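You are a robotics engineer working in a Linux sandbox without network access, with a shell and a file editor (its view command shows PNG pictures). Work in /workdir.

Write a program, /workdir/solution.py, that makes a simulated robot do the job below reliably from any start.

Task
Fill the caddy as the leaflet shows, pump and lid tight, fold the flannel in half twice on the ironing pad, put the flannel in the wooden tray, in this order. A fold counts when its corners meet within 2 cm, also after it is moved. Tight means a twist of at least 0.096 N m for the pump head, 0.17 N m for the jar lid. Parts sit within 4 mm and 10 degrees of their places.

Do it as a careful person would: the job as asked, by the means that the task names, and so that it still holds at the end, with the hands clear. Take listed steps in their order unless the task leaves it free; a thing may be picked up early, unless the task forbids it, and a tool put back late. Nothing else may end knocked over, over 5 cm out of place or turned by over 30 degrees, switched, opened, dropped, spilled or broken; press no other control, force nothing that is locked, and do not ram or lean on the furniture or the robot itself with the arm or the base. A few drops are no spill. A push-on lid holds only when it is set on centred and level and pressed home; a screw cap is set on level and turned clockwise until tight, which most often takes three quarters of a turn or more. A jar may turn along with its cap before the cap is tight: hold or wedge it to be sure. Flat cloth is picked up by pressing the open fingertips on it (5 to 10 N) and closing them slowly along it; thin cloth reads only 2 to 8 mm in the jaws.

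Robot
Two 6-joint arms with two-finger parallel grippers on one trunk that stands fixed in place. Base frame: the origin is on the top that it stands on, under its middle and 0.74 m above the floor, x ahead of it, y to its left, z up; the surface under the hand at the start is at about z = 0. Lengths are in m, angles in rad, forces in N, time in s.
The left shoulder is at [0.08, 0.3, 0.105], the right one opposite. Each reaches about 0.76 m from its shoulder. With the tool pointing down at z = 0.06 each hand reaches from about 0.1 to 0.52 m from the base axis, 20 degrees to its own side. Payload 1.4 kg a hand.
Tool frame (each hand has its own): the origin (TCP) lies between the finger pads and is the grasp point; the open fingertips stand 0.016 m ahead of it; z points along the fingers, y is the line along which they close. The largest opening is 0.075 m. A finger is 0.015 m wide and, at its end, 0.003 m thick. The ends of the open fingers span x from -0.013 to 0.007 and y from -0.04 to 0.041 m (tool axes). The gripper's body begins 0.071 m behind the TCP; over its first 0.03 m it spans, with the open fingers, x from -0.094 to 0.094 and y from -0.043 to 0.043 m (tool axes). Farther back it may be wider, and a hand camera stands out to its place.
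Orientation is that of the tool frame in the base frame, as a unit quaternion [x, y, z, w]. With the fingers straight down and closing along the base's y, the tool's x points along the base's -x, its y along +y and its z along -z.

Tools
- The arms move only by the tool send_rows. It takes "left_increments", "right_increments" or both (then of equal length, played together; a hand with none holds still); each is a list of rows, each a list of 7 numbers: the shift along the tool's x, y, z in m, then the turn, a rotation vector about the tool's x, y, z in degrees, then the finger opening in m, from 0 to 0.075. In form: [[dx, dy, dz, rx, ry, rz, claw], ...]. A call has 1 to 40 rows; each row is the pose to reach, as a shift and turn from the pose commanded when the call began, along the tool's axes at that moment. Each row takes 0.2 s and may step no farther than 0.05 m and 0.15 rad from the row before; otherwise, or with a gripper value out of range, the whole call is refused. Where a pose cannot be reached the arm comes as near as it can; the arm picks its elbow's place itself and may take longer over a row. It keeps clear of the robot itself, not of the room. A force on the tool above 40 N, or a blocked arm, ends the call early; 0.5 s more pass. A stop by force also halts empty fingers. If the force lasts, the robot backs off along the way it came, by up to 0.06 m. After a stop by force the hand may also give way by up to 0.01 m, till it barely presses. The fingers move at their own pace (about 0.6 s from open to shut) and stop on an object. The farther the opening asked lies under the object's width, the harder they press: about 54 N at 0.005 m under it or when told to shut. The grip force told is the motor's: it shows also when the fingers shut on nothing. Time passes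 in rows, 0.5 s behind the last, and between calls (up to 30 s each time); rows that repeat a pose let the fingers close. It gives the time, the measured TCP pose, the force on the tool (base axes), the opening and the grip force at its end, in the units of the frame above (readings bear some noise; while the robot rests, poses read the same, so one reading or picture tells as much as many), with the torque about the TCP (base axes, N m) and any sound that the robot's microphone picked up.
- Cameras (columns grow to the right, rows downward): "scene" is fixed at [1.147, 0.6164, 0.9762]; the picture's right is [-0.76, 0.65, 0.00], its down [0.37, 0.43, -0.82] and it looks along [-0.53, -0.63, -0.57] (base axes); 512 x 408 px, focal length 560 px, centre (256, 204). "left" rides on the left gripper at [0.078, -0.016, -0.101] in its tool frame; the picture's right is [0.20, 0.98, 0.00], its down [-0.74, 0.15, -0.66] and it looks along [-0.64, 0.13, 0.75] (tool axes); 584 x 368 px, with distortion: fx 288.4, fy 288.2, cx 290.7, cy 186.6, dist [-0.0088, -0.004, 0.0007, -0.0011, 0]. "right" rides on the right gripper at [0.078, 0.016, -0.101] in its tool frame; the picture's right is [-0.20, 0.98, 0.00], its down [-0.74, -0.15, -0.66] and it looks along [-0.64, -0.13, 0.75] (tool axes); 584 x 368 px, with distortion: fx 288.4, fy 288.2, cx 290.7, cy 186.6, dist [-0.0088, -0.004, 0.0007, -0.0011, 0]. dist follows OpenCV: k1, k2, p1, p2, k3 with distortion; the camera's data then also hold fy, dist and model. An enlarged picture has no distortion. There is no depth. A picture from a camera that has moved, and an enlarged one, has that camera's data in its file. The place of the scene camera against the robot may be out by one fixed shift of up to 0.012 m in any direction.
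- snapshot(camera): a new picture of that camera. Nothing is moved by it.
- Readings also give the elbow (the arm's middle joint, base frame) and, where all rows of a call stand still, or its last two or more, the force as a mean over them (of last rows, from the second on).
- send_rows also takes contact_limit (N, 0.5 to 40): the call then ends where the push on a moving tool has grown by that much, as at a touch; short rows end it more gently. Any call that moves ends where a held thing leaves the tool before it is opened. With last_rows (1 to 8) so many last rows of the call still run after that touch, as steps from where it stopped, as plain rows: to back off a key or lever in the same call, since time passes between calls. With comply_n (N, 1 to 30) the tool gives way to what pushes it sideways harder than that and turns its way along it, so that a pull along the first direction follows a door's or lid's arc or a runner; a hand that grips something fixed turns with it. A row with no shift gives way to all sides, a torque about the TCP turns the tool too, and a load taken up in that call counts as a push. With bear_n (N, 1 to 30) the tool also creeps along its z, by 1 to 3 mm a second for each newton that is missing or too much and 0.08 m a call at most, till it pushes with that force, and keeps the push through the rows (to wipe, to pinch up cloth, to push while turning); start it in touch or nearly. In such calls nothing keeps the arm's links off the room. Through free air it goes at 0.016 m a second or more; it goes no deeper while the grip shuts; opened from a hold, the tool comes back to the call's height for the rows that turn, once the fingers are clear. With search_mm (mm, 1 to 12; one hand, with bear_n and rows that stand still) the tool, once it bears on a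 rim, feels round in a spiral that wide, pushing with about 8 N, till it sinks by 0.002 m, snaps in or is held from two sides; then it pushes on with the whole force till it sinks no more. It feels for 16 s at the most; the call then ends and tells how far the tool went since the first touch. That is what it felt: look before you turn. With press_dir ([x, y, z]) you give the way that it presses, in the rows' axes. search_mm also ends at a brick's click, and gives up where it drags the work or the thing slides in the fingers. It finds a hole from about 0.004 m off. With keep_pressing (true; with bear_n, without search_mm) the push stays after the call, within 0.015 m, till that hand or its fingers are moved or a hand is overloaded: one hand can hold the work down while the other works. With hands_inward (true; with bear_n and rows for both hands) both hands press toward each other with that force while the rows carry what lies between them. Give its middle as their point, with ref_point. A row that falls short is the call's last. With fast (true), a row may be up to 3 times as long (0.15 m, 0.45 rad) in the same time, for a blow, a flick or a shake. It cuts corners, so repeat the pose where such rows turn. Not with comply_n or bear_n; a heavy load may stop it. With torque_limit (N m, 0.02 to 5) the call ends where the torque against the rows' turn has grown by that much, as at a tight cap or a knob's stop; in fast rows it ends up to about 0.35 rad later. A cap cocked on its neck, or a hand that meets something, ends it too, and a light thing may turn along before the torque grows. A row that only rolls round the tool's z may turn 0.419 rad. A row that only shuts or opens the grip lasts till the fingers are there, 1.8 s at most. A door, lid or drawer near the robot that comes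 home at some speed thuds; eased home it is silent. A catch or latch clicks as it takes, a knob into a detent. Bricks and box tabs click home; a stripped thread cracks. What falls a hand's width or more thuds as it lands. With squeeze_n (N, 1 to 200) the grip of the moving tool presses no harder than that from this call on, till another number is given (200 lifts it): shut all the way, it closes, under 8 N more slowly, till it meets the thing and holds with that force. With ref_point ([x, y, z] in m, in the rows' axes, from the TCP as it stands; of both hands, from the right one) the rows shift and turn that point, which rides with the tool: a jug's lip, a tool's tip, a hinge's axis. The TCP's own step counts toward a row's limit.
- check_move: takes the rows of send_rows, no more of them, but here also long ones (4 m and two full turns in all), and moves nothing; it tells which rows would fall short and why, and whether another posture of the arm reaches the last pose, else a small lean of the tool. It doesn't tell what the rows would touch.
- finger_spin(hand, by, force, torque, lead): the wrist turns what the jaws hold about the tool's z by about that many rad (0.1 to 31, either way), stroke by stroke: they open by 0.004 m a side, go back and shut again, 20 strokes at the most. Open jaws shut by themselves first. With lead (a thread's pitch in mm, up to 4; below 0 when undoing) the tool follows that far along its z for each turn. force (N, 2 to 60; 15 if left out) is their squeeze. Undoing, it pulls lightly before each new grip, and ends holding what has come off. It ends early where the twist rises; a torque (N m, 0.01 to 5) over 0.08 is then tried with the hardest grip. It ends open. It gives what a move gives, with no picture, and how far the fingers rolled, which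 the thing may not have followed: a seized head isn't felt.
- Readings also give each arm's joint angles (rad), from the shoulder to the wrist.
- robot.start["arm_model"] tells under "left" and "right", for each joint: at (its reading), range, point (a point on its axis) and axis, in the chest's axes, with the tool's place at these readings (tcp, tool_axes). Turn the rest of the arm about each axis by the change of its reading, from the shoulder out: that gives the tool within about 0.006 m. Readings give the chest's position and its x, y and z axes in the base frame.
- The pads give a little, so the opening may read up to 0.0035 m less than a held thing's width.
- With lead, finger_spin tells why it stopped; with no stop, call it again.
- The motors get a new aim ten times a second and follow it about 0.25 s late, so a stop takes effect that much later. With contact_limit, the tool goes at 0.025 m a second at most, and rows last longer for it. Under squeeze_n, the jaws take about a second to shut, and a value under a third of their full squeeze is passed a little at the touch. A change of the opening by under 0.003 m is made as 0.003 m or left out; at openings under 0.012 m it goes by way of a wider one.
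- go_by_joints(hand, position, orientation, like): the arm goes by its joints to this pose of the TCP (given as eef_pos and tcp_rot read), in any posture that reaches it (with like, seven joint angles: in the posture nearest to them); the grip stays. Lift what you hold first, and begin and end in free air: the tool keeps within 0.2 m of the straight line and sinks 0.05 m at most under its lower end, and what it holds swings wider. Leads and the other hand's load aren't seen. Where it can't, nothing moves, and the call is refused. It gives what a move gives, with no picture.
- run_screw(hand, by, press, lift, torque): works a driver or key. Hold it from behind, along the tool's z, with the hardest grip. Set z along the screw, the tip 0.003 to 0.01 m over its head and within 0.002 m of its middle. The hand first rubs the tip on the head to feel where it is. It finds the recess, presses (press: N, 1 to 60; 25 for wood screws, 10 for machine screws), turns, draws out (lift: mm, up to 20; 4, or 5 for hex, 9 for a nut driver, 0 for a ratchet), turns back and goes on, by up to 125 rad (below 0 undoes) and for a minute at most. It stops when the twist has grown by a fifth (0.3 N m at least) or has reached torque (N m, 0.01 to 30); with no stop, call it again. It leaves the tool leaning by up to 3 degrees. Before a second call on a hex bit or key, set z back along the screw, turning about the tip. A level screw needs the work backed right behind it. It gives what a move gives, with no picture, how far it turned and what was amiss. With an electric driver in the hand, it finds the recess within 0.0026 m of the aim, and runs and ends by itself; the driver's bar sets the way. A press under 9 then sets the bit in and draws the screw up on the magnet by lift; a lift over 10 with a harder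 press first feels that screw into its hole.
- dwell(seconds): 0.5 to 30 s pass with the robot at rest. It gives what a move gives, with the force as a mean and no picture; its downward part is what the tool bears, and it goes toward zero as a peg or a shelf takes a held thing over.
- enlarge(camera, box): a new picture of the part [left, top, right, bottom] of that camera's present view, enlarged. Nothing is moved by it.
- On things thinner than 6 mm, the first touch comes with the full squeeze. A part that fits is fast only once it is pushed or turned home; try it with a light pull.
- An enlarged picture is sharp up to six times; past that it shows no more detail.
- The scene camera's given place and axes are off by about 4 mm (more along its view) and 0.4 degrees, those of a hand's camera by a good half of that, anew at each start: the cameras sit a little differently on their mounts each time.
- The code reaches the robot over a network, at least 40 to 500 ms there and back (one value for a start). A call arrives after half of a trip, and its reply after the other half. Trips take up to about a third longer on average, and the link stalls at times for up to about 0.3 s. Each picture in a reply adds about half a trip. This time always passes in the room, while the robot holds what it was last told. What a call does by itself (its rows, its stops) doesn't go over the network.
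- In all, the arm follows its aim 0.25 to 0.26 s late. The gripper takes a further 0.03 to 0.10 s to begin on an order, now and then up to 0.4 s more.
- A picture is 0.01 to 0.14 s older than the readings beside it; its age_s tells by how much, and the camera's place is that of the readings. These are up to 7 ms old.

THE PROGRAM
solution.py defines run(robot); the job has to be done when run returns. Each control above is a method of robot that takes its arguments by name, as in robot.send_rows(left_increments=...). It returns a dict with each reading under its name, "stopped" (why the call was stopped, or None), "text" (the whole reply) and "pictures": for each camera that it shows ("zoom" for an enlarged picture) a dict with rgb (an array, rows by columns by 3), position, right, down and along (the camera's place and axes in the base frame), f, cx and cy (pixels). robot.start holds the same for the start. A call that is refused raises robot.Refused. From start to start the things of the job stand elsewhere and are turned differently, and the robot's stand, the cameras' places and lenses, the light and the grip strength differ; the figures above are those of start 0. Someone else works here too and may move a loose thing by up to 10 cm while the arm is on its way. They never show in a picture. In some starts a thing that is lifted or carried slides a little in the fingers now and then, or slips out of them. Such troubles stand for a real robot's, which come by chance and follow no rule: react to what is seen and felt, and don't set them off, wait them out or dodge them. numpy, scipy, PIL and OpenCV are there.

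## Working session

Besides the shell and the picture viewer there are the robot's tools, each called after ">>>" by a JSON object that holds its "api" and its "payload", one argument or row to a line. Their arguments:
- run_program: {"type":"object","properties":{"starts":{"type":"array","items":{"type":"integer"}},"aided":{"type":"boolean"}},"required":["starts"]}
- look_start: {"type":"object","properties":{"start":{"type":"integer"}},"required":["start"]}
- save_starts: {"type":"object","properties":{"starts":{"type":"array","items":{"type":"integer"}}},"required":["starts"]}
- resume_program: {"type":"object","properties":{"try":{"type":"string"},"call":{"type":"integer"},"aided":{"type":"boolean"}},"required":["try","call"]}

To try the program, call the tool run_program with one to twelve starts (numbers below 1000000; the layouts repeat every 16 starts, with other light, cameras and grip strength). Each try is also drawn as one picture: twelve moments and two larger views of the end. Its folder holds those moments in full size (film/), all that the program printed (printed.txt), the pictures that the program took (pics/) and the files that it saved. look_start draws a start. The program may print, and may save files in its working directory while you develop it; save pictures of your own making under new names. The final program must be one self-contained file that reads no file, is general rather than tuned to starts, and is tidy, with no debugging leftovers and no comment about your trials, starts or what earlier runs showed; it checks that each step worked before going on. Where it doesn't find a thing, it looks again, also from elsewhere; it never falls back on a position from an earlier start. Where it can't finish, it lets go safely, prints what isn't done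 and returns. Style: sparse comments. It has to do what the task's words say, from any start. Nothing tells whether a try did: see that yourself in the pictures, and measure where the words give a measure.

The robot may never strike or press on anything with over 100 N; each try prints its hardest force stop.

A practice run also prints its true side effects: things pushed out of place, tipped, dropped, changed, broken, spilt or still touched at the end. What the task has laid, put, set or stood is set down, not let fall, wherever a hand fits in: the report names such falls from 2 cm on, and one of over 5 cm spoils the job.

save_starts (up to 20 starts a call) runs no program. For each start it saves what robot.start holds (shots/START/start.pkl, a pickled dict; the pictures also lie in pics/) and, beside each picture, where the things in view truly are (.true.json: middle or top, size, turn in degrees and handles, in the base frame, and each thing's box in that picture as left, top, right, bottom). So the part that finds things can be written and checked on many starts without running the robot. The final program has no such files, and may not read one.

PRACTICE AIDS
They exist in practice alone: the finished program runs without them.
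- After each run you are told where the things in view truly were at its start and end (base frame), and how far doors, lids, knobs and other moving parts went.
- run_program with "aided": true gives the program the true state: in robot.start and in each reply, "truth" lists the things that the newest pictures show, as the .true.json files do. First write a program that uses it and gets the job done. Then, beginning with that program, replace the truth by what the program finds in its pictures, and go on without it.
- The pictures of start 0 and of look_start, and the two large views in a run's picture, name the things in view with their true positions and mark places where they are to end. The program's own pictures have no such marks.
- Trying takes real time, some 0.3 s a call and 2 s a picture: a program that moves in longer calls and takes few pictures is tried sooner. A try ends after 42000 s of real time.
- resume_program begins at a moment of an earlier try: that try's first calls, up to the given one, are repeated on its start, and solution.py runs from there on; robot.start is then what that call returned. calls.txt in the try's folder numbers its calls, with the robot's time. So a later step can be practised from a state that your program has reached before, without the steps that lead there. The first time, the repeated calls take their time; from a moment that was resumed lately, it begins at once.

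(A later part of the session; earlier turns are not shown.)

```bash
cd /workdir; cat src/p4_map.py; cat dev/devutil.py dev/shim.py dev/xe.py dev/xf.py dev/res.sh
```

```text
# ---------------------------------------------------------------- the map

ON_TABLE = spread((15, 15, 0.03), (0.02, 0.02, 6))
FAR = 0.03


def within(P, corners, margin):
    return ((P > corners.min(0) - margin) & (P < corners.max(0) + margin)).all(-1)


class Map:
    """Poses of things and cameras and the errors of the arms, with one covariance for all."""

    def __init__(self):
        self.value, self.slot, self.parent, self.arms = {}, {}, {}, {}
        self.cov = np.zeros((0, 0))
        self.things = []

    def set(self, name, value, cov, parent=None):
        if name not in self.slot:
            self.slot[name] = slice(len(self.cov), len(self.cov) + 6)
            self.cov = np.pad(self.cov, (0, 6))
        at = self.slot[name]
        self.cov[at, :] = self.cov[:, at] = 0
        self.cov[at, at] = cov
        self.value[name], self.parent[name] = value, parent
        if name in SHAPES and name not in self.things:
            self.things.append(name)

    def forget(self, name):
        self.things = [other for other in self.things if name not in (other, self.parent[other])]

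    def put(self, name, T, cov, parent=None):
        self.set(name, inv(self[parent]) @ T if parent else T, cov, parent)

    def loosen(self, name, cov):
        self.cov[self.slot[name], self.slot[name]] += cov

    def state(self):
        return dict(self.value), self.cov.copy()

    def restore(self, state):
        self.value, self.cov = dict(state[0]), state[1].copy()

    def locate(self, name):
        """The pose in the room, and how it moves with the unknowns."""
        if name is None:
            return np.eye(4), np.zeros((6, len(self.cov)))
        if name in self.arms:
            return self.arms[name].locate()
        T, J = self.locate(self.parent[name])
        T = T @ self.value[name]
        J[:, self.slot[name]] += adjoint(T)
        return T, J

    def __getitem__(self, name):
        return self.locate(name)[0]

    def doubt(self, name):
        """Covariance of a pose in its own axes."""
        T, J = self.locate(name)
        J = adjoint(inv(T)) @ J
        return J @ self.cov @ J.T

    def distance(self, P, allow, mover=None):
        """How far the points are from the table, the things and the rest of the robot, up to FAR, plus allowances."""
        flat = P.reshape(-1, 3)
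        post = np.hypot(flat[:, 0], flat[:, 1]) - np.interp(flat[:, 2], (0.03, 0.08), (0.055, 0.025))
        d = np.minimum(np.minimum(flat[:, 2], post), FAR)
        layers = {}
        for name in self.things:
            if allow.get(name, 0) < 1 and self.parent[name] not in self.arms:
                T, shape = self[name], SHAPES[name]
                corners = carry(T, shape.points)
                low, high = corners.min(0) - FAR - abs(shape.radii).max(), corners.max(0) + FAR + abs(shape.radii).max()
                layer = int(high[2] / 0.05) + 1
                if layer not in layers:
                    index = np.flatnonzero(flat[:, 2] < 0.05 * layer)
                    layers[layer] = index, flat[index, 0], flat[index, 1]
                index, x, y = layers[layer]
                near = index[(x > low[0]) & (x < high[0]) & (y > low[1]) & (y < high[1])]
                d[near] = np.minimum(d[near], shape.distance(carry(inv(T), flat[near]), name == 'tray') + allow.get(name, 0))
        for pieces in (arm.pieces() for arm in self.arms.values() if mover not in (None, arm)):
            index = np.flatnonzero(within(flat, np.vstack(pieces), 2 * FAR))
            for piece in pieces * bool(len(index)):
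                near = index[within(flat[index], piece, 2 * FAR)]
                d[near] = np.minimum(d[near], convex(piece)(flat[near]) - 12 * MM)
        return d.reshape(P.shape[:-1])

    def aim(self, view):
        """Gives the view its pose and tint; masks the arms, and the flannel once it has no known shape."""
        view.T, view.covered = self[view.camera], False
        for arm in self.arms.values():
            own = view.camera == arm.lens
            doubt = 2 * self.cov[self.slot[arm.lens]][2].max() ** 0.5 if own else 0.8 * np.trace(self.doubt(arm.name)[:3, :3]) ** 0.5
            view.covered = view.covered | view.cover(arm.pieces(own), 2 * MM + doubt)
        view.mask = view.covered | view.cloth & ('flannel' not in self.things)
        tints = [np.zeros((8, 3))]
        for name in self.things:
            uv = view.project(carry(self[name], SHAPES[name].patches))
            tints.append(view.look_up(view.image, uv[view.shows(uv)]) - SHAPES[name].colour)
        view.tint = np.median(np.vstack(tints), 0)

    def in_sight(self, view):
        """Per thing, the edge points that nothing hides."""
        poses = {name: self[name] for name in self.things}
        eye, seen = place_of(view.T), {}
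        for name, T in poses.items():
            P = carry(T, SHAPES[name].outline(place_of(inv(T) @ view.T)))
            index = np.flatnonzero(view.shows(view.project(P)))
            for other, To in poses.items():
                if len(index):
                    back = inv(To)
                    index = index[~SHAPES[other].hides(carry(back, P[index]), carry(back, eye[None])[0])]
            if len(index) >= 6:
                seen[name] = index
        return seen

    def models(self, view):
        for name, index in view.seen.items():
            yield (name, SHAPES[name], index) + self.locate(name)
        for arm in self.arms.values():
            if view.camera == arm.lens and not arm.gripping and arm.width > 0.045:
                J = arm.locate()[1]
                for T in arm.fingers(self[arm.name], arm.width):
                    yield 'fingers', FINGER_EDGES, slice(None), T, J

    def fit(self, views, delta=None):
        """Iterated Kalman update on the edges in the views; notes in each how well the things match."""
        prior, information = dict(self.value), inv(self.cov)
        delta = np.zeros(len(self.cov)) if delta is None else delta
        for step, width in enumerate((1, 1, 0.7, 0.5, 0.3, 0.15, 0, 0, None)):
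            for name, value in prior.items():
                change = delta[self.slot[name]]
                self.value[name] = value + change if value.ndim == 1 else value @ small(change)
            if width is None:
                break
            H, b = information.copy(), -information @ delta
            for view in views:
                if step in (0, 4):
                    self.aim(view)
                    view.seen = self.in_sight(view)
                view.T, lens = self.locate(view.camera)
                view.match = {}
                for name, shape, index, T, J in self.models(view):
                    P = carry(T, shape.outline(place_of(inv(T) @ view.T), index))
                    probes = np.stack([0 * P + X, 0 * P + Y, 0 * P + Z, shape.tangents[index] @ T[:3, :3].T])
                    uv = view.project(P)
                    slopes = (view.project(P + 1e-5 * probes) - uv) / 1e-5
                    normal = unit(slopes[3])[:, ::-1] * [-1, 1]
                    G = (slopes[:3] * normal).sum(-1).T
                    A, J = np.c_[G, np.cross(P, G)], J - lens
                    unsure = np.sqrt(((A @ (J @ self.cov @ J.T)) * A).sum(1).mean())
                    span = int(2.5 + width * min(2 + 2.5 * unsure, 7))
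                    offset, strength = view.find_edges(uv, normal, span)
                    noise = np.hypot(0.6, shape.rough * norm(G, axis=1))
                    weight = strength / (1 + (2.5 * offset / (noise * span)) ** 2) ** 1.5 / (2 * noise) ** 2
                    H += J.T @ ((A.T * weight) @ A) @ J
                    b += J.T @ (A.T @ (weight * offset))
                    view.match[name] = (abs(offset) < 1.5 * noise) * np.minimum(2 * strength, 1)
            delta = delta + np.linalg.solve(H, b)
        self.cov = inv(H)
        self.cov = (self.cov + self.cov.T) / 2
        for view in views:
            view.T = self[view.camera]

    def align(self, view):
        """A first guess for fit, when the camera's pose is too uncertain for it."""
        self.aim(view)
        T, J = self.locate(view.camera)
        J = adjoint(inv(T)) @ J
        cov = J @ self.cov @ J.T + spread(0.5, 0.1)
        sure = inv(cov)
        seen = {name: index[::max(2, len(index) // 60)] for name, index in self.in_sight(view).items()
                if self.parent[name] not in self.arms and name != 'leaflet'}
        if not seen:
            return None
        P = np.vstack([carry(inv(T) @ self[name], SHAPES[name].points[index]) for name, index in seen.items()])
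        flow = ((view.pixels(carry(small(1e-5 * np.eye(6)), P)) - view.pixels(P)) / 1e-5).reshape(6, -1)

        def rate(twists, blur):
            back, merit = inv(T @ small(twists)), -0.004 * (twists @ sure * twists).sum(1)
            for name, index in seen.items():
                at = back @ self[name]
                merit += len(index) / len(P) * (view.edge_evidence(SHAPES[name], at, blur, index)
                                                + 0.1 * blur * view.colour_evidence(SHAPES[name], at))
            return merit

        def step(twists, scale):
            stride = inv(4 * sure + flow @ flow.T / len(P) / (4 * scale) ** 2)
            return twists + RANDOM.multivariate_normal(np.zeros(6), stride, len(twists))

        guesses = RANDOM.multivariate_normal(np.zeros(6), 1.5 * cov, 2500)
        return self.cov @ J.T @ sure @ anneal(rate, guesses, step, (6, 5, 4, 3, 3, 2, 2, 1))[0]

    def overlap(self, name, T):
        """Whether the thing, at each of the poses, would be inside another one."""
        P, inside = carry(T, SHAPES[name].patches[::2]), np.zeros(len(T), bool)
        for other in self.things:
            To, shape = self[other], SHAPES[other]
            if name not in (other, self.parent[other]):
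                near = norm(place_of(T) - place_of(To), axis=1) < 1.5 * (shape.size + SHAPES[name].size)
                inside[near] |= (shape.distance(carry(inv(To), P[near]), False) < -MM).any(-1)
        return inside

    def search(self, name, views, guesses, scatter, index=None):
        """The pose near the guesses at which the views show the thing best, and its merit."""
        shape = SHAPES[name]
        index = slice(None, None, max(1, len(shape.points) // 100)) if index is None else index
        scatter = np.array(scatter) * ([1] * 5 + [shape.period > 0])

        for view in views:
            self.aim(view)
            view.mask = view.covered | view.cloth & (name != 'flannel')
            view.mask |= view.cover([carry(self[other], SHAPES[other].outline(place_of(inv(self[other]) @ view.T)))
                                     for other in self.things if SHAPES[other].size < 0.1
                                     and other not in (name, self.parent.get(name)) and self.parent[other] != name], -MM)

        def colour(T, cap):
            return sum(np.minimum(view.colour_evidence(shape, inv(view.T) @ T), cap) for view in views)

        def rate(T, blur):
            edges = sum(view.edge_evidence(shape, inv(view.T) @ T, blur, index) for view in views)
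            return edges + colour(T, 0.12 * blur + 0.1) - 2 * (T[:, 2, 3] < MM) * self.overlap(name, T)

        def step(T, scale):
            twists = RANDOM.normal(size=(len(T), 6)) * scatter * scale * RANDOM.uniform(0.2, 1, (len(T), 1))
            twists[::7, 5] += (shape.period > 0) * (scale > 0.3) * (name != 'flannel') * RANDOM.integers(4, size=len(T[::7])) * np.pi / 2
            return T @ small(twists)

        guesses = guesses[np.argsort(-colour(guesses, 1))[:3000]]
        return anneal(rate, guesses[np.argsort(self.overlap(name, guesses), kind='stable')[:900]], step)

    def search_table(self, name, views, about, reach, swing=np.pi):
        """The same for a thing that stands on the table, within reach of a pose."""
        shape = SHAPES[name]
        twists = RANDOM.uniform(-1, 1, (15000, 6)) * [reach, reach, 0, 0, 0, swing * (shape.period > 0)]
        step = 5 * MM + 0.1 * shape.size
        about = shift(place_of(about) * [1, 1, 0]) @ turn(Z, yaw_of(about))
        return self.search(name, views, about @ small(twists), (step, step, 0, 0, 0, step / shape.size))


import pickle,time,glob
np.set_printoptions(precision=4,suppress=True,linewidth=200)
NAMES={'dispenser bottle':'bottle','hand cream jar':'jar','tealight holder':'holder','red tealight':'tealight','amber glass shade':'shade','soap dish':'dish','slatted soap rest':'rest','honey soap':'soap','jar lid':'lid','bamboo caddy':'caddy','pump block':'block','ironing pad':'pad','wooden tray':'tray','caddy leaflet':'leaflet'}
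def truth_poses(things):
    P={}
    for t in things:
        n=NAMES.get(t['name'])
        if n:
            c=t.get('centre',t.get('top'));P[n]=shift([c[0],c[1],0])@turn(Z,np.radians(t['yaw']-(90 if n in('caddy','leaflet') else 0)))
        if n=='block': P['pump']=shift([c[0],c[1],0.054])@turn(Z,np.radians(t['yaw']-90))
    return P
def draw(w,view,sc=1.5,mask=True):
    im=cv2.resize(view.rgb[:,:,::-1],None,fx=sc,fy=sc,interpolation=cv2.INTER_CUBIC)
    im=(255*(im/255.)**0.8).astype(np.uint8)
    if mask:
        cs=cv2.findContours(view.mask.astype(np.uint8),cv2.RETR_LIST,cv2.CHAIN_APPROX_NONE)[0]
        cv2.drawContours(im,[((c+0.5)*sc).astype(np.int32) for c in cs],-1,(255,255,0),1)
    if not hasattr(view,'seen'): view.seen=w.in_sight(view)
    for name,shape,index,T,J in w.models(view):
        uv=view.project(carry(T,shape.outline(place_of(inv(T)@view.T),index)))
        m=getattr(view,'match',{}).get(name);m=np.ones(len(uv)) if m is None or len(m)!=len(uv) else m
        for u,k in zip(uv,m): cv2.circle(im,tuple((((u+0.5)*sc-0.5)*8).round().astype(int)),7,(0,255,0) if k>0.5 else (255,0,255),-1,cv2.LINE_AA,3)
    return im
def sheet(ims,cols):
    h=max(i.shape[0] for i in ims);w=max(i.shape[1] for i in ims);rows=-(-len(ims)//cols)
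    S=np.zeros((rows*h,cols*w,3),np.uint8)
    for k,i in enumerate(ims): S[k//cols*h:k//cols*h+i.shape[0],k%cols*w:k%cols*w+i.shape[1]]=i
    return S
class Fake:
    def __init__(s,start): s.start=start

def state_of(eyes):
    w=eyes.world
    return dict(world={k:v for k,v in vars(w).items() if k!='arms'},eyes={k:v for k,v in vars(eyes).items() if k not in('robot','world','whole')},
        arms={n:{k:({a:b for a,b in v.items() if a!='pictures'} if k=='reply' else v) for k,v in vars(a).items() if k not in('robot','world','body_skin')} for n,a in w.arms.items()})
def rebuild(d,robot=None,whole=None):
    w=Map();vars(w).update(d['world'])
    e=Eyes.__new__(Eyes);vars(e).update(d['eyes'],robot=robot,world=w,whole=whole and View(whole,'scene'))
    for n,v in d['arms'].items():
        a=Arm.__new__(Arm);vars(a).update(v,robot=robot,world=w,body_skin=np.vstack([skin(p,14) for p in hand_pieces(1 if n=='right' else -1)]));w.arms[n]=a
    return w,e,w.arms['right'],w.arms['left']
def load_look(folder,k):
    d=pickle.load(open('%s/look%03d.pkl'%(folder,k),'rb'));w,e,R,L=rebuild(d['state'])
    vs=[]
    for c,p in d['views']:
        fs=sorted(glob.glob(folder+'/pics/%03d_%s.png'%(p.get('call',0),'zoom' if 'zoom' in p.get('file','') else c.split()[0])))
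        p['rgb']=cv2.imread(fs[0])[:,:,::-1];vs.append(View(p,c))
    return w,e,R,L,vs,d['truth']

# ======== dev shim
import os, sys, time, pickle, traceback
LOG=open('log.txt','w');STATE=dict(calls=0,truth={},t=0,pic=0)
def log(*a):
    print('[%d %.0f]'%(STATE['calls'],STATE['t']),*a,file=LOG,flush=True)
class Spy:
    def __init__(s,robot): s.r=robot;s.start=robot.start;s.Refused=robot.Refused;s.note(robot.start)
    def note(s,r):
        if r.get('truth'):
            for t in r['truth']: STATE['truth'][t['name']]=t
        STATE['t']=r.get('time',STATE['t'])
    def __getattr__(s,n):
        f=getattr(s.r,n)
        def g(**k):
            r=f(**k);STATE['calls']+=1;s.note(r)
            for c,p in (r.get('pictures') or {}).items(): p['file']=os.path.abspath('pics/%03d_%s.png'%(STATE['calls'],c));p['call']=STATE['calls']
            if n not in('snapshot','enlarge'):
                hs=[h for h in('left','right') if h+'_increments' in k] or [k.get('hand','right')]
                rows=k.get(hs[0]+'_increments',[])
                extra=[l for l in r['text'].split('\n') if not l.startswith(('left_','right_','time','chest','right joints allow','left joints allow'))]
                log('  ',n,len(rows),{a:(np.round(b,2).tolist() if isinstance(b,list) else b) for a,b in k.items() if 'incr' not in a},
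                    *['%s p%s F%s M%s w%.1f g%.0f'%(h[0],(np.array(r[h+'_eef_pos'])*1000).round(1),np.array(r[h+'_wrist_force']),np.array(r[h+'_torque']),r[h+'_gripper_width']*1000,r[h+'_gripper_force']) for h in hs],r['stopped'] or '',' | '.join(extra)[:400])
            return r
        return g
def errors(w):
    out=[]
    for t in STATE['truth'].values():
        n=NAMES.get(t['name'],'pump' if t['name']=='pump head' else None)
        if n in w.things and n not in('leaflet','pad','tray'):
            h={'pump':0}.get(n,t['size'][2]/2);c=carry(w[n],h*Z[None])[0];e=(c-t['centre'])*1000
            if n=='pump': e[2]=(w[n][2,3]+0.040-t['foot_top_z'][1])*1000;e[:2]=0
            if norm(e)>2.5: out.append('%s%s'%(n,e.round(0).astype(int)))
    return ' '.join(out)
_vinit=View.__init__
def vinit(s,p,c): _vinit(s,p,c);s.picture=p
View.__init__=vinit
def ckpt(eyes,tag=''):
    pickle.dump(dict(state_of(eyes),whole=eyes.whole.picture,S=STATE),open('ckpt%d.pkl'%STATE['calls'],'wb'));log('CKPT',STATE['calls'],tag)
def resume(robot,path):
    d=pickle.load(open(path,'rb'));STATE.update(d['S'])
    return rebuild(d,robot,d['whole'])
def tr(*names):
    return ' '.join('%s%s y%.0f t%.0f'%(n.split()[-1],(np.array(t['centre'])*1000).round().astype(int),t['yaw'],t['tilt']) for n,t in STATE['truth'].items() if any(k in n for k in names))
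_look=Eyes.look
def look(self,views):
    pickle.dump(dict(state=state_of(self),truth=STATE['truth'],views=[(v.camera,{k:x for k,x in v.picture.items() if k!='rgb'}) for v in views]),open('look%03d.pkl'%(STATE['pic']+1),'wb'))
    t0=time.process_time();m=_look(self,views);w=self.world
    held=[a.held for a in w.arms.values() if a.held]
    STATE['pic']+=1
    log('look#%d'%STATE['pic'],'cpu %.1f'%(time.process_time()-t0),'MOVED %s'%list(m) if m else '',' || '.join(' '.join('%s%.0f'%(n[:3],10*a.mean()) for n,a in v.match.items()) for v in views),'ERR',errors(w))
    cv2.imwrite('look%03d.jpg'%STATE['pic'],sheet([draw(w,v,1.3) for v in views[:2]],2),[cv2.IMWRITE_JPEG_QUALITY,85])
    return m
Eyes.look=look
def traced(cls,*names):
    for n in names:
        def mk(n,f):
            def g(self,*a,**k):
                t0=time.process_time();log('>',n,*[x for x in a if isinstance(x,(str,float,int))]);r=f(self,*a,**k)
                show=lambda x:('Grip(m%.1f pitch%.0f yaw%.0f side%d way%s)'%(x.merit*1000,x.pitch/DEG,np.degrees(np.arctan2(-x.tool[0,1],x.tool[1,1])),x.side,x.way.round(1)) if isinstance(x,Grip) else ' '.join(map(show,x)) if isinstance(x,tuple) else str(place_of(x)) if isinstance(x,np.ndarray) and x.shape==(4,4) else str(x))
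                log('<',n,show(r),'cpu %.1f'%(time.process_time()-t0))
                if n in('survey','install','bring'): ckpt(self.eyes,n)
                return r
            return g
        if hasattr(cls,n): setattr(cls,n,mk(n,getattr(cls,n)))
traced(Caddy,'survey','plan','grasp','sweep','bring','release','install')

_run=run
def run(robot):
    try: globals().get('experiment',_run)(Spy(robot))
    except Exception:
        log(traceback.format_exc());print(traceback.format_exc()[-600:])
SHOTS=[]
def I(x): return str((np.array(x)*1000).round().astype(int).tolist()).replace(' ','')
def variant():
    C=np.array([[324,-249],[297,-300],[319,-263],[293,-262],[310,-254],[309,-246],[305,-259],[294,-261],[331,-259],[312,-304],[322,-287],[331,-239],[309,-305],[327,-246],[329,-242],[299,-311]])
    return int(norm(C-np.array(STATE['truth']['flannel']['centre'][:2])*1000,axis=1).argmin())
def keep(rgb,tag):
    im=cv2.resize(rgb[:,:,::-1],(358,286),interpolation=cv2.INTER_AREA);cv2.putText(im,tag,(3,14),0,0.5,(0,0,255),1);SHOTS.append(im)
    cv2.imwrite('shots.jpg',sheet(SHOTS,4))
def tcorners(): return np.array(STATE['truth']['flannel']['own_corners']) if 'flannel' in STATE['truth'] else np.zeros((4,3))
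def cshot(F,tag,view=None):
    view=view or F.eyes.around(F.world['pad'],.17,.1);keep(view.rgb,tag);c=tcorners();B=np.array(F.axes);log('#',tag,I(c))
    pickle.dump(dict(state=state_of(F.eyes),picture=view.picture,corners=c,tag=tag),open('shot%03d.pkl'%STATE['calls'],'wb'))
    if tag=='first_fold': log('@ F1',I([B@(c[3]-c[0]),B@(c[2]-c[1])]))
    if tag in('second_fold','to_tray'): log('@',tag[:3].upper(),I([B@(c[i]-c.mean(0))*[1,-1] for i in(2,1,0,3)]),'**%.0f**'%(1000*norm(c[:,None,:2]-c[:,:2],axis=-1).max()))
_outline=Flannel.outline
def outline(self,*names):
    _z=self.eyes.zoom;got=[];self.eyes.zoom=lambda p:got.append(_z(p)) or got[0]
    try: return _outline(self,*names)
    finally:
        del self.eyes.zoom
        if len(names)==1: cshot(self,STATE.pop('stage','held'),got[0]);ckpt(self.eyes)
Flannel.outline=outline
def staged(n):
    f=getattr(Flannel,n)
    def g(self,*a):
        log('>',n,*[I(x) for x in a[1:]]);f(self,*a);STATE['stage']=n
    setattr(Flannel,n,g)
for n in('first_fold','second_fold','to_tray'): staged(n)
_pinch=Flannel.pinch
def pinch(self,arm,T,*a):
    _pinch(self,arm,T,*a);log('@ nip',arm.name[0],I(np.array(self.axes)@(arm.tip-tips(T))),'w%.1f'%(arm.width*1000))
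Flannel.pinch=pinch
_corner=Outline.corner
def corner(self,guess,inward,*a):
    r=_corner(self,guess,inward,*a);log('corner',I(r),'from guess',I(np.array(inward)@(r-guess)));return r
Outline.corner=corner
_letgo=Flannel.let_go
def let_go(self,arms,*a):
    if STATE.get('more'): cshot(self,'laid')
    _letgo(arms,*a)
Flannel.let_go=let_go


def experiment(robot):
    global SKEW
    world=Map();eyes=Eyes(robot,world);R,L=Arm(robot,'right',world),Arm(robot,'left',world);V=variant();STATE['more']=1
    SKEW=(0,-5)[V%2];log('@ V',SKEW);STATE['stage']='flat'
    Caddy(world,eyes,R).survey();Flannel(world,eyes,R,L).finish();log('@ DONE')
#!/bin/bash
cd /workdir; date; for d in $(ls -d runs/$1_* | sort -t t -k3 -n); do echo "${d##*start} $(grep -E "@ ($2)|Trace|Error|Trouble" $d/log.txt | sed 's/^[^@]*@//' | tr '\n' ' ')"; done
```

```bash
cd /workdir; cat src/p2_shapes.py
```

```text
# ---------------------------------------------------------------- shapes (mm)
# An edge point is a place, a tangent and the radius by which the edge is rounded.

def line(a, b, radius=0, step=2.5):
    a, b = np.array(a, float), np.array(b, float)
    n = int(np.clip(norm(b - a) / step, 3, 50))
    t = (np.arange(n)[:, None] + 0.5) / n
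    return np.c_[a + (b - a) * t, np.tile(unit(b - a), (n, 1)), np.full(n, radius)]


def loop(corners, radius=0):
    return np.vstack([line(corners[i - 1], corners[i], radius) for i in range(len(corners))])


def rect(x, y0, y1, z, radius=0):
    return loop([(-x, y0, z), (x, y0, z), (x, y1, z), (-x, y1, z)], radius)


def square(half, z, cut, radius=0):
    sides = [line((half, cut - half, z), (half, half - cut, z), radius, 6)]
    for _ in range(3):
        sides.append(sides[-1][:, [1, 0, 2, 4, 3, 5, 6]] * [-1, 1, 1, -1, 1, 1, 1])
    return np.vstack(sides)


def ring(r, z, y=0, radius=0):
    a = np.linspace(0, 2 * np.pi, max(16, int(r * 2.5)), endpoint=False)
    c, s, one = np.cos(a), np.sin(a), np.ones_like(a)
    return np.c_[r * c, y + r * s, z * one, -s, c, 0 * one, radius * one]


def wall(r, z0, z1):
    return line((0, 0, z0), (0, 0, z1), r)


def posts(x, y, z0, z1, radius=0):
    return np.vstack([line((a, b, z0), (a, b, z1), radius) for a in (-x, x) for b in (-y, y)])


def cylinder(r, z0, z1, y=0, radius=0):
    def distance(P):
        a = np.hypot(P[..., 0], P[..., 1] - y) - r + radius
        b = abs(P[..., 2] - (z0 + z1) / 2) - (z1 - z0) / 2 + radius
        return np.hypot(np.maximum(a, 0), np.maximum(b, 0)) + np.minimum(np.maximum(a, b), 0) - radius
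    return distance


def box(x, y0, y1, z0, z1, radius=0, ahead=0):
    middle = np.array([ahead, (y0 + y1) / 2, (z0 + z1) / 2])
    half = np.array([x, (y1 - y0) / 2, (z1 - z0) / 2]) - radius

    def distance(P):
        q = abs(P - middle) - half
        return norm(np.maximum(q, 0), axis=-1) + np.minimum(q.max(-1), 0) - radius
    return distance


def convex(corners):
    faces = ConvexHull(corners).equations
    return lambda P: (P @ faces[:, :3].T + faces[:, 3]).max(-1)


# The flannel's corners, counter-clockwise from far right, and how far out its wavy sides lie between them.
CORNERS = np.array([(148.5, -143.5, 0), (144, 138, 0), (-140, 138.5, 0), (-135.5, -143.5, 0)])
STATIONS = np.arange(-120, 121, 30)
HEMS = 139.4 + np.array([(5.7, 0.2, -2.3, -1.5, -0.6, -1.5, -2.1, 0.3, 2.9), (-2, -2.9, -1, 2, 3.9, 3.7, 1.6, -0.9, -1.6),
                         (-0.1, -1.6, -0.2, 3.6, 6.3, 4.7, 0.7, -1.9, -3.1), (2.4, -1.1, -2.6, -1.5, 0.3, 1.2, 0.6, 0.1, 1.6)])


def selvedge(z):
    sides = [[CORNERS[k], *carry(turn(Z, k * np.pi / 2), np.c_[hem, STATIONS, 0 * hem])] for k, hem in enumerate(HEMS)]
    return loop(np.vstack(sides) + z * Z)[::2]


def flat_cloth(P):
    x, y, z = np.moveaxis(P, -1, 0)
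    sides = [out - np.interp(along, STATIONS, hem) for out, along, hem in zip((x, y, -x, -y), (y, -x, -y, x), HEMS)]
    return np.max(sides + [abs(z - 25.3) - 2], 0)


class Shape:
    """A thing's solid, its edges, its colour and the turn after which it looks the same."""

    def __init__(self, edges, solids=(), holes=(), colour=(0, 0, 0), patches=None, period=0, rough=0.2):
        self.solids, self.holes, self.period, self.rough = solids, holes, period * DEG, rough * MM
        edges = np.vstack(edges)
        edges = np.vstack([edges, edges[edges[:, 6] > 0] * [1, 1, 1, 1, 1, 1, -1]])
        self.points, self.tangents, self.radii = edges[:, :3] * MM, edges[:, 3:6], edges[:, 6] * MM
        self.middle = (self.points.min(0) + self.points.max(0)) / 2
        self.size = (norm(self.points - self.middle, axis=1) + abs(self.radii)).max() + 2 * MM
        self.colour = np.log(np.array(colour) + 40.0)
        patches = self.middle + 0.6 * (self.points - self.middle) if patches is None else patches[:, :3] * MM
        self.patches = patches[np.linspace(0, len(patches) - 1, 18).astype(int)]
        self.facings = {}

    @cached_property
    def skin(self):
        eyes = 9 * np.vstack([turn(Z, np.arange(6) * np.pi / 6)[:, 0, :3] + 0.01 * Z, Z + 0.01 * X])
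        P = self.outline(eyes).reshape(-1, 3) / MM
        P = P[np.unique(np.round(P / 4), axis=0, return_index=True)[1]]
        P = skin(P[ConvexHull(P, qhull_options='QJ').vertices], 10)
        return P[np.unique(np.round(P / (6 * MM)), axis=0, return_index=True)[1]]

    def distance(self, P, hollow=True):
        d = np.min([solid(P / MM) for solid in self.solids], 0)
        for hole in self.holes if hollow else ():
            d = np.maximum(d, -hole(P / MM))
        return d * MM

    def outline(self, eye, index=slice(None)):
        """The edge points as seen from eye: rounded edges show where the sight line grazes them."""
        P, T, r = self.points[index], self.tangents[index], self.radii[index, None]
        sight = eye[..., None, :] - P
        sight = sight - T * (sight * T).sum(-1, keepdims=True)
        k = np.minimum(abs(r) / np.maximum(norm(sight, axis=-1, keepdims=True), 1e-6), 1)
        sight = unit(sight)
        return P + r * np.sqrt(1 - k * k) * np.cross(T, sight) + abs(r) * k * sight

    def hides(self, P, eye):
        hidden = np.zeros(len(P), bool)
        if not self.solids:
            return hidden
        sight = unit(eye - P)
        along = ((self.middle - P) * sight).sum(1)
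        chord = self.size ** 2 - ((self.middle - P) ** 2).sum(1) + along ** 2
        live = np.flatnonzero((chord > 0) & (along > -self.size))
        t = np.maximum(along[live] - np.sqrt(chord[live]), 0.5 * MM)
        end = along[live] + np.sqrt(chord[live])
        while len(live):
            d = self.distance(P[live] + sight[live] * t[:, None]) + 0.3 * MM
            hidden[live[d < 0]] = True
            t = t + np.maximum(d, 0.8 * MM)
            on = (d >= 0) & (t < end)
            live, t, end = live[on], t[on], end[on]
        return hidden

    def facing(self, eyes):
        """For each eye, roughly which edge points the thing itself doesn't hide."""
        sight = unit(eyes - self.middle)
        bins = np.round(np.c_[np.arctan2(sight[:, 1], sight[:, 0]), np.arcsin(sight[:, 2])] / 0.3).astype(int)
        keys, which = np.unique(bins @ [1, 100], return_index=True, return_inverse=True)[1:]
        for a, e in bins[keys].tolist():
            if (a, e) not in self.facings:
                eye = self.middle + (turn(Z, 0.3 * a) @ turn(Y, -0.3 * e))[:3, 0]
                self.facings[a, e] = ~self.hides(self.outline(eye), eye)
        return np.array([self.facings[a, e] for a, e in bins[keys].tolist()])[which]


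WELLS = (-102, -36, 30)
SLATS = np.linspace(-34.5, 26.5, 6)
BOARD = [(94, -210, 2), (94, 210, 2), (-64, 210, 265), (-64, -210, 265)]
SHAPES = {
    'caddy': Shape(
        [rect(48, -138, 66, 18), rect(48, -138, 138, 0.3), line((-48, 66, 13), (-48, 138, 13)),
         line((48, 66, 13), (48, 138, 13)), line((-48, 138, 13), (48, 138, 13)), rect(40.5, 73, 130.5, 13),
         rect(40.5, 73, 130.5, 6)] + [ring(26.1, z, y) for y in WELLS for z in (18, 6)],
        [box(48, -138, 66, 0, 18), box(48, 0, 138, 0, 13)],
        [cylinder(26.1, 6, 30, y) for y in WELLS] + [box(40.5, 73, 130.5, 6, 30)],
        (207, 171, 106), rect(37, -130, 125, 14), 360),
    'bottle': Shape(
        [wall(25, 3, 69), ring(23, 2, radius=2), ring(9, 69, radius=16), wall(11.5, 86, 97),
         ring(11.5, 86), ring(11.5, 98), ring(8, 98)],
        [cylinder(25, 0, 50, radius=2), cylinder(25, 20, 85, radius=16), cylinder(11.5, 60, 98)],
        [cylinder(8, 10, 110)], (66, 110, 84)),
    'jar': Shape(
        [wall(25, 3, 31), ring(23, 2, radius=2), ring(25, 32), wall(23.3, 33, 41), ring(23.3, 42), ring(20.5, 42)],
        [cylinder(25, 0, 32, radius=1), cylinder(23.3, 10, 42)], [cylinder(20.5, 40, 50)], (230, 225, 210)),
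    'lid': Shape(
        [wall(26, 1, 13), ring(26, 0), ring(24.5, 12.5, radius=1.5), ring(25.2, 14)],
        [cylinder(26, 0, 14, radius=1)], [cylinder(23.6, -5, 11)], (58, 56, 55)),
    'holder': Shape(
        [wall(25, 3, 26), ring(23, 2, radius=2), ring(25, 27), ring(22.3, 33), ring(20, 33), ring(20, 26)],
        [cylinder(25, 0, 27, radius=1), cylinder(22.3, 10, 33)], [cylinder(20, 26, 50)], (178, 104, 74)),
    'tealight': Shape(
        [wall(19, 1, 15), ring(19, 0), ring(18.5, 15.2)], [cylinder(19, 0, 15.2)], [], (205, 79, 70), ring(11, 15)),
    'shade': Shape(
        [wall(25.5, 1, 54), ring(25.5, 0), ring(25.5, 55), ring(23.3, 55)],
        [cylinder(25.5, 0, 55)], [cylinder(23.3, -5, 60)], (145, 117, 78), np.vstack([ring(23, 12), ring(23, 40)])),
    'dish': Shape(
        [rect(27.5, -39.5, 39.5, 16), rect(27.5, -39.5, 39.5, 0), posts(27.5, 39.5, 1, 15),
         rect(23.5, -35.5, 35.5, 16), rect(23.5, -35.5, 35.5, 10.5)],
        [box(27.5, -39.5, 39.5, 0, 16)], [box(23.5, -35.5, 35.5, 10.5, 30)], (100, 98, 96), period=180),
    'rest': Shape(
        [rect(22.5, y, y + 8, 16) for y in SLATS] + [posts(22.5, 34.5, 1, 15)]
        + [line((x, -34.5, 0), (x, 34.5, 0)) for x in (-22.5, 22.5)],
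        [box(22.5, -34.5, 34.5, 0, 11)] + [box(22.5, y, y + 8, 5, 16) for y in SLATS], [], (105, 68, 48), period=180),
    'soap': Shape(
        [rect(15, -26.5, 26.5, 6, 6), rect(15, -26.5, 26.5, 15, 6), posts(15, 26.5, 6, 15, 6)],
        [box(21, -32.5, 32.5, 0, 21, 6)], [], (248, 235, 160), period=180),
    'block': Shape(
        [rect(26, -26, 26, 54), rect(26, -26, 26, 0), posts(26, 26, 1, 53)],
        [box(26, -26, 26, 0, 54)], [cylinder(4.5, 5, 60)], (140, 103, 61), rect(17, -17, 17, 25), 90),
    'pump': Shape(
        [wall(15.3, 1, 15), ring(15.3, 0), ring(14.6, 17), wall(3.8, 18, 30), wall(9, 30, 39), ring(9, 40),
         ring(9, 30), wall(2.5, -47, -1), line((10, 0, 35.5), (28, 0, 35.5), 3.2, 1)],
        [cylinder(15.3, 0, 17), cylinder(3.8, 0, 35), cylinder(2.5, -47, 0), cylinder(9, 30, 40),
         box(14.3, -3.2, 3.2, 32.3, 38.7, 2.9, 14.3)], [cylinder(12, -1, 12)], (115, 108, 102), wall(1, 3, 38), 360),
    'pad': Shape(
        [square(164, 0, 10), square(164.5, 6, 10), square(163.3, 20, 10)],
        [box(164.4, -164.4, 164.4, 0, 6), box(163.3, -163.3, 163.3, 0, 20), box(160, -160, 160, 0, 22)], [],
        (211, 201, 185), square(154, 22, 0), 90, 0.8),
    'flannel': Shape([selvedge(23.5), selvedge(27.3)], [flat_cloth], [], (163, 120, 178), square(125, 27, 0), 360, 0.8),
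    'tray': Shape(
        [square(106.5, 0.3, 14), square(107.3, 26, 14), square(102, 26, 14)],
        [box(107, -107, 107, 0, 26)], [box(102, -102, 102, 5, 50)], (151, 102, 58), square(80, 8, 0), 90, 0.8),
    'leaflet': Shape(
        [loop(BOARD)], [convex(BOARD + [(-96, -210, 0), (-96, 210, 0)])], [], (223, 215, 204),
        loop([(90, -202, 9), (90, 202, 9), (-60, 202, 258), (-60, -202, 258)]), 360, 3),
}

# The hand, in its tool frame; a finger is given from its inner face outward.
FINGER_EDGES = Shape([line((4.4, 0.3, 16.2), (5.15, 2.7, 16), step=0.6),
                      line((5.15, 2.7, 16), (5.35, 7.5, -11.5)), line((5.35, 7.5, -11.5), (5.5, 23.6, -50.2)),
                      line((-6.2, 0.1, 15.2), (-24.75, 0.45, -5.5)), line((-24.75, 0.45, -5.5), (-50, 2.4, -33.3))])
FINGER = [
    [(5, 0, 16), (5, 3, 16), (-7, 0, 16), (-7, 3, 16), (6, 0, -11), (6, 7.5, -11), (-30, 0, -11), (-30, 7, -11)],
    [(6, 0, -11), (6, 7.5, -11), (-30, 0, -11), (-30, 7, -11), (6, 0, -50), (6, 24, -50), (-68, 2, -51),
     (-68, 22, -51)],
    [(x, y, z) for x, inner in ((7, 0), (-70, 2), (-94, 8)) for y in (inner, 25) for z in (-53, -80)]]
PALM = [(x, y, z) for x in (7, -94) for y in (-43, 43) for z in (-70, -101)]


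def drum(a, b, r):
    a, b = np.array(a, float), np.array(b, float)
    u = unit(np.cross(b - a, X if abs(unit(b - a)[0]) < 0.9 else Y))
    angles = np.arange(8)[:, None] * np.pi / 4
    rim = 1.04 * r * (np.cos(angles) * u + np.sin(angles) * np.cross(unit(b - a), u))
    return np.vstack([a + rim, b + rim])


def hand_pieces(side):
    lens = [(x, 16 * side + y, z) for x, z in ((68, -111), (86, -92), (104, -111), (86, -131)) for y in (-15, 15)]
    return [PALM, lens, drum((-44, 0, -90), (-44, 0, -200), 32), drum((-20, 8 * side, -120), (80, 16 * side, -120), 13)]


# The links, each with the joint whose frame it rides on.
LINKS = [(0, drum((0, 0, -105), (0, 0, 40), 50)), (1, drum((0, 0, 0), (0, 0, 290), 42)),
         (2, drum((30, 0, -10), (-80, 0, 20), 45)), (2, drum((-58, 0, 15), (3, 0, 285), 40)),
         (3, drum((0, 0, 0), (-70, 0, 74), 35)), (3, drum((-100, 0, 74), (0, 0, 74), 33))]


def skin(corners, step):
    """Points spread over the surface of a convex piece."""
    corners = np.array(corners, float)
    points = []
    for face in corners[ConvexHull(corners).simplices]:
        n = int(np.ceil(2 * norm(face - np.roll(face, 1, 0), axis=1).max() / step))
        points += [np.array([i, j, n - i - j]) @ face / n for i in range(n + 1) for j in range(n + 1 - i)]
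    points = np.array(points)
    first = np.unique(np.round(points / step), axis=0, return_index=True)[1]
    return np.vstack([corners, points[first]]) * MM
```

```bash
cd /workdir; cat src/p3_view.py; ls runs/009_start1 | head -100 | tr '\n' ' '
```

```text
# ---------------------------------------------------------------- pictures

def lens_pose(picture):
    axes = np.c_[picture['right'], picture['down'], picture['along']]
    return frame(Rotation.from_matrix(axes), picture['position'])


class View:
    """One picture; its pose T is set by the map."""

    def __init__(self, picture, camera):
        self.camera, self.rgb, self.T = camera, picture['rgb'], lens_pose(picture)
        self.f = np.array([picture['f'], picture.get('fy', picture['f'])])
        self.centre = np.array([picture['cx'], picture['cy']]) - 0.5
        self.dist = np.array(picture.get('dist', np.zeros(5)), float)
        self.image = cv2.GaussianBlur(np.log(self.rgb.astype(np.float32) + 40), (0, 0), 0.7)
        self.size = np.array(self.rgb.shape[1::-1])
        self.mask = self.covered = np.zeros(self.rgb.shape[:2], bool)
        self.ridges, self.tint = {}, np.zeros(3)

    @cached_property
    def purple(self):
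        return np.minimum(self.image[..., 0], self.image[..., 2]) - self.image[..., 1]

    @cached_property
    def cloth(self):
        """The pixels on and next to the flannel."""
        patch = cv2.morphologyEx((self.purple > 0.07).astype(np.uint8), cv2.MORPH_OPEN, np.ones((3, 3)))
        return cv2.dilate(patch, np.ones((7, 7))) > 0

    def pixels(self, P):
        """Pixels of points in the camera's own frame."""
        x = P[..., :2] / np.maximum(P[..., 2:], 1e-3)
        if self.dist.any():
            k1, k2, p1, p2 = self.dist[:4]
            u, v = x[..., :1], x[..., 1:]
            r = np.minimum(u * u + v * v, 3)
            skew = np.concatenate([2 * p1 * u * v + p2 * (r + 2 * u * u), p1 * (r + 2 * v * v) + 2 * p2 * u * v], -1)
            x = x * (1 + k1 * r + k2 * r * r) + skew * (r < 3)
        return x * self.f + self.centre

    def project(self, P):
        return self.pixels(carry(inv(self.T), P))

    def shows(self, uv):
        return ((uv > 3) & (uv < self.size - 4)).all(-1) & ~self.look_up(self.mask, uv)

    def look_up(self, layer, uv):
        u, v = np.moveaxis(np.clip(np.round(uv), 0, self.size - 1).astype(int), -1, 0)
        return layer[v, u]

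    def cover(self, pieces, margin):
        """The pixels that convex pieces, grown by a margin, take up."""
        covered = np.zeros(self.mask.shape, np.uint8)
        for corners in pieces:
            P = carry(inv(self.T), corners)
            if P[:, 2].min() > 0.02:
                hull = cv2.convexHull(np.round(self.pixels(P)).astype(np.int32))
                cv2.fillConvexPoly(covered, hull, 1)
                cv2.polylines(covered, [hull], True, 1, max(1, int(3 + 2 * margin * self.f[0] / P[:, 2].max())))
        return covered > 0

    def find_edges(self, uv, normal, span):
        """Offset along each normal to the likeliest edge within span pixels, and its strength."""
        offsets = np.arange(-2 * span - 2, 2 * span + 3) / 2
        across = uv[:, None] + normal[:, None] * offsets[:, None]
        along = normal[:, None, ::-1] * [1.2, -1.2]
        profile = sum(cv2.remap(self.image, (across + k * along).astype(np.float32), None, cv2.INTER_LINEAR,
                                borderMode=cv2.BORDER_REPLICATE) for k in (-1, 0, 1)) / 3
        slope = norm(profile[:, 2:] - profile[:, :-2], axis=-1)
        left, middle, right, offsets = slope[:, :-2], slope[:, 1:-1], slope[:, 2:], offsets[2:-2]
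        merit = (middle >= left) * (middle > right) * np.sqrt(middle) * np.exp(-(offsets / span) ** 2)
        best = np.arange(len(uv)), merit.argmax(1)
        a, b, c = left[best], middle[best], right[best]
        offset = offsets[best[1]] + np.clip(0.25 * (a - c) / np.minimum(a - 2 * b + c, -1e-6), -0.5, 0.5)
        return offset, (merit[best] > 0) * np.clip((b - 0.015) / 0.06, 0, 1)

    def ridge(self, blur):
        """Per pixel and direction: how much there is an edge near it that runs that way."""
        if blur not in self.ridges:
            gx, gy = (cv2.Sobel(self.image, -1, *order) / 8 for order in ((1, 0), (0, 1)))
            slopes = np.stack([norm(gy * np.cos(a) - gx * np.sin(a), axis=2) for a in np.arange(8) * np.pi / 8], -1)
            sharp = np.clip(slopes - np.roll(slopes, 4, -1), 0, None).astype(np.float32)
            sharp = cv2.dilate(sharp / (sharp + 0.03), np.ones((2 * blur - 1,) * 2, np.uint8))
            self.ridges[blur] = cv2.GaussianBlur(sharp, (0, 0), 0.8 * blur)
        return self.ridges[blur]

    def likeness(self, colour, uv):
        gap = self.look_up(self.image, uv) - colour - self.tint
        light = gap.mean(-1, keepdims=True)
        return np.exp(-0.5 * ((light[..., 0] / 0.35) ** 2 + (norm(gap - light, axis=-1) / 0.13) ** 2))

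    def average(self, values, uv, weights):
        shown = weights * self.shows(uv)
        return (values * shown).sum(-1) / (0.6 * shown.sum(-1) + 0.4 * weights.sum(-1) + 1e-9)

    def colour_evidence(self, shape, T):
        """Whether the shape's colour shows at each of the poses T (in the camera's frame), and not all round it."""
        uv = self.pixels(carry(T, shape.patches))
        angles = np.arange(10) * np.pi / 5
        halo = self.pixels(carry(T, shape.middle[None]) + 1.1 * shape.size * np.c_[np.cos(angles), np.sin(angles), 0 * angles])
        inside = self.average(2 * self.likeness(shape.colour, uv) - 0.6, uv, np.ones(uv.shape[:-1]))
        return inside - 0.7 * (self.shows(halo) * self.likeness(shape.colour, halo)).mean(-1)

    def edge_evidence(self, shape, T, blur, index):
        eyes = place_of(inv(T))
        P, facing = shape.outline(eyes, index), shape.facing(eyes)[:, index]
        uv = self.pixels(carry(T, P))
        run = self.pixels(carry(T, P + shape.tangents[index] * MM)) - uv
        way = np.round(np.arctan2(run[..., 1], run[..., 0]) * 8 / np.pi).astype(int) % 8
        edge = np.take_along_axis(self.look_up(self.ridge(blur), uv), way[..., None], -1)[..., 0]
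        return self.average(2 * edge - 0.6, uv, facing)


def anneal(rate, guesses, step, blurs=(4, 4, 3, 3, 2, 2, 1, 1, 1)):
    """Random search for the best guess, on ever sharper edges and in ever smaller steps."""
    for i, blur in enumerate(blurs):
        best = guesses[np.argsort(-rate(guesses, blur))[:int(8 + 90 * 0.55 ** i)]]
        guesses = np.vstack([best, step(best[np.arange(300) % len(best)], 0.7 ** i)])
    merit = rate(guesses, blurs[-1])
    return guesses[merit.argmax()], merit.max()


calls.txt ckpt137.pkl ckpt141.pkl ckpt178.pkl ckpt187.pkl ckpt47.pkl ckpt51.pkl ckpt7.pkl ckpt90.pkl ckpt99.pkl film film.png log.txt look001.jpg look001.pkl look002.jpg look002.pkl look003.jpg look003.pkl look004.jpg look004.pkl look005.jpg look005.pkl look006.jpg look006.pkl look007.jpg look007.pkl look008.jpg look008.pkl look009.jpg look009.pkl look010.jpg look010.pkl look011.jpg look011.pkl look012.jpg look012.pkl look013.jpg look013.pkl look014.jpg look014.pkl look015.jpg look015.pkl look016.jpg look016.pkl look017.jpg look017.pkl look018.jpg look018.pkl look019.jpg look019.pkl look020.jpg look020.pkl look021.jpg look021.pkl look022.jpg look022.pkl look023.jpg look023.pkl look024.jpg look024.pkl look025.jpg look025.pkl look026.jpg look026.pkl look027.jpg look027.pkl look028.jpg look028.pkl look029.jpg look029.pkl look030.jpg look030.pkl look031.jpg look031.pkl look032.jpg look032.pkl look033.jpg look033.pkl look034.jpg look034.pkl look035.jpg look035.pkl pics printed.txt solution.py 
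```

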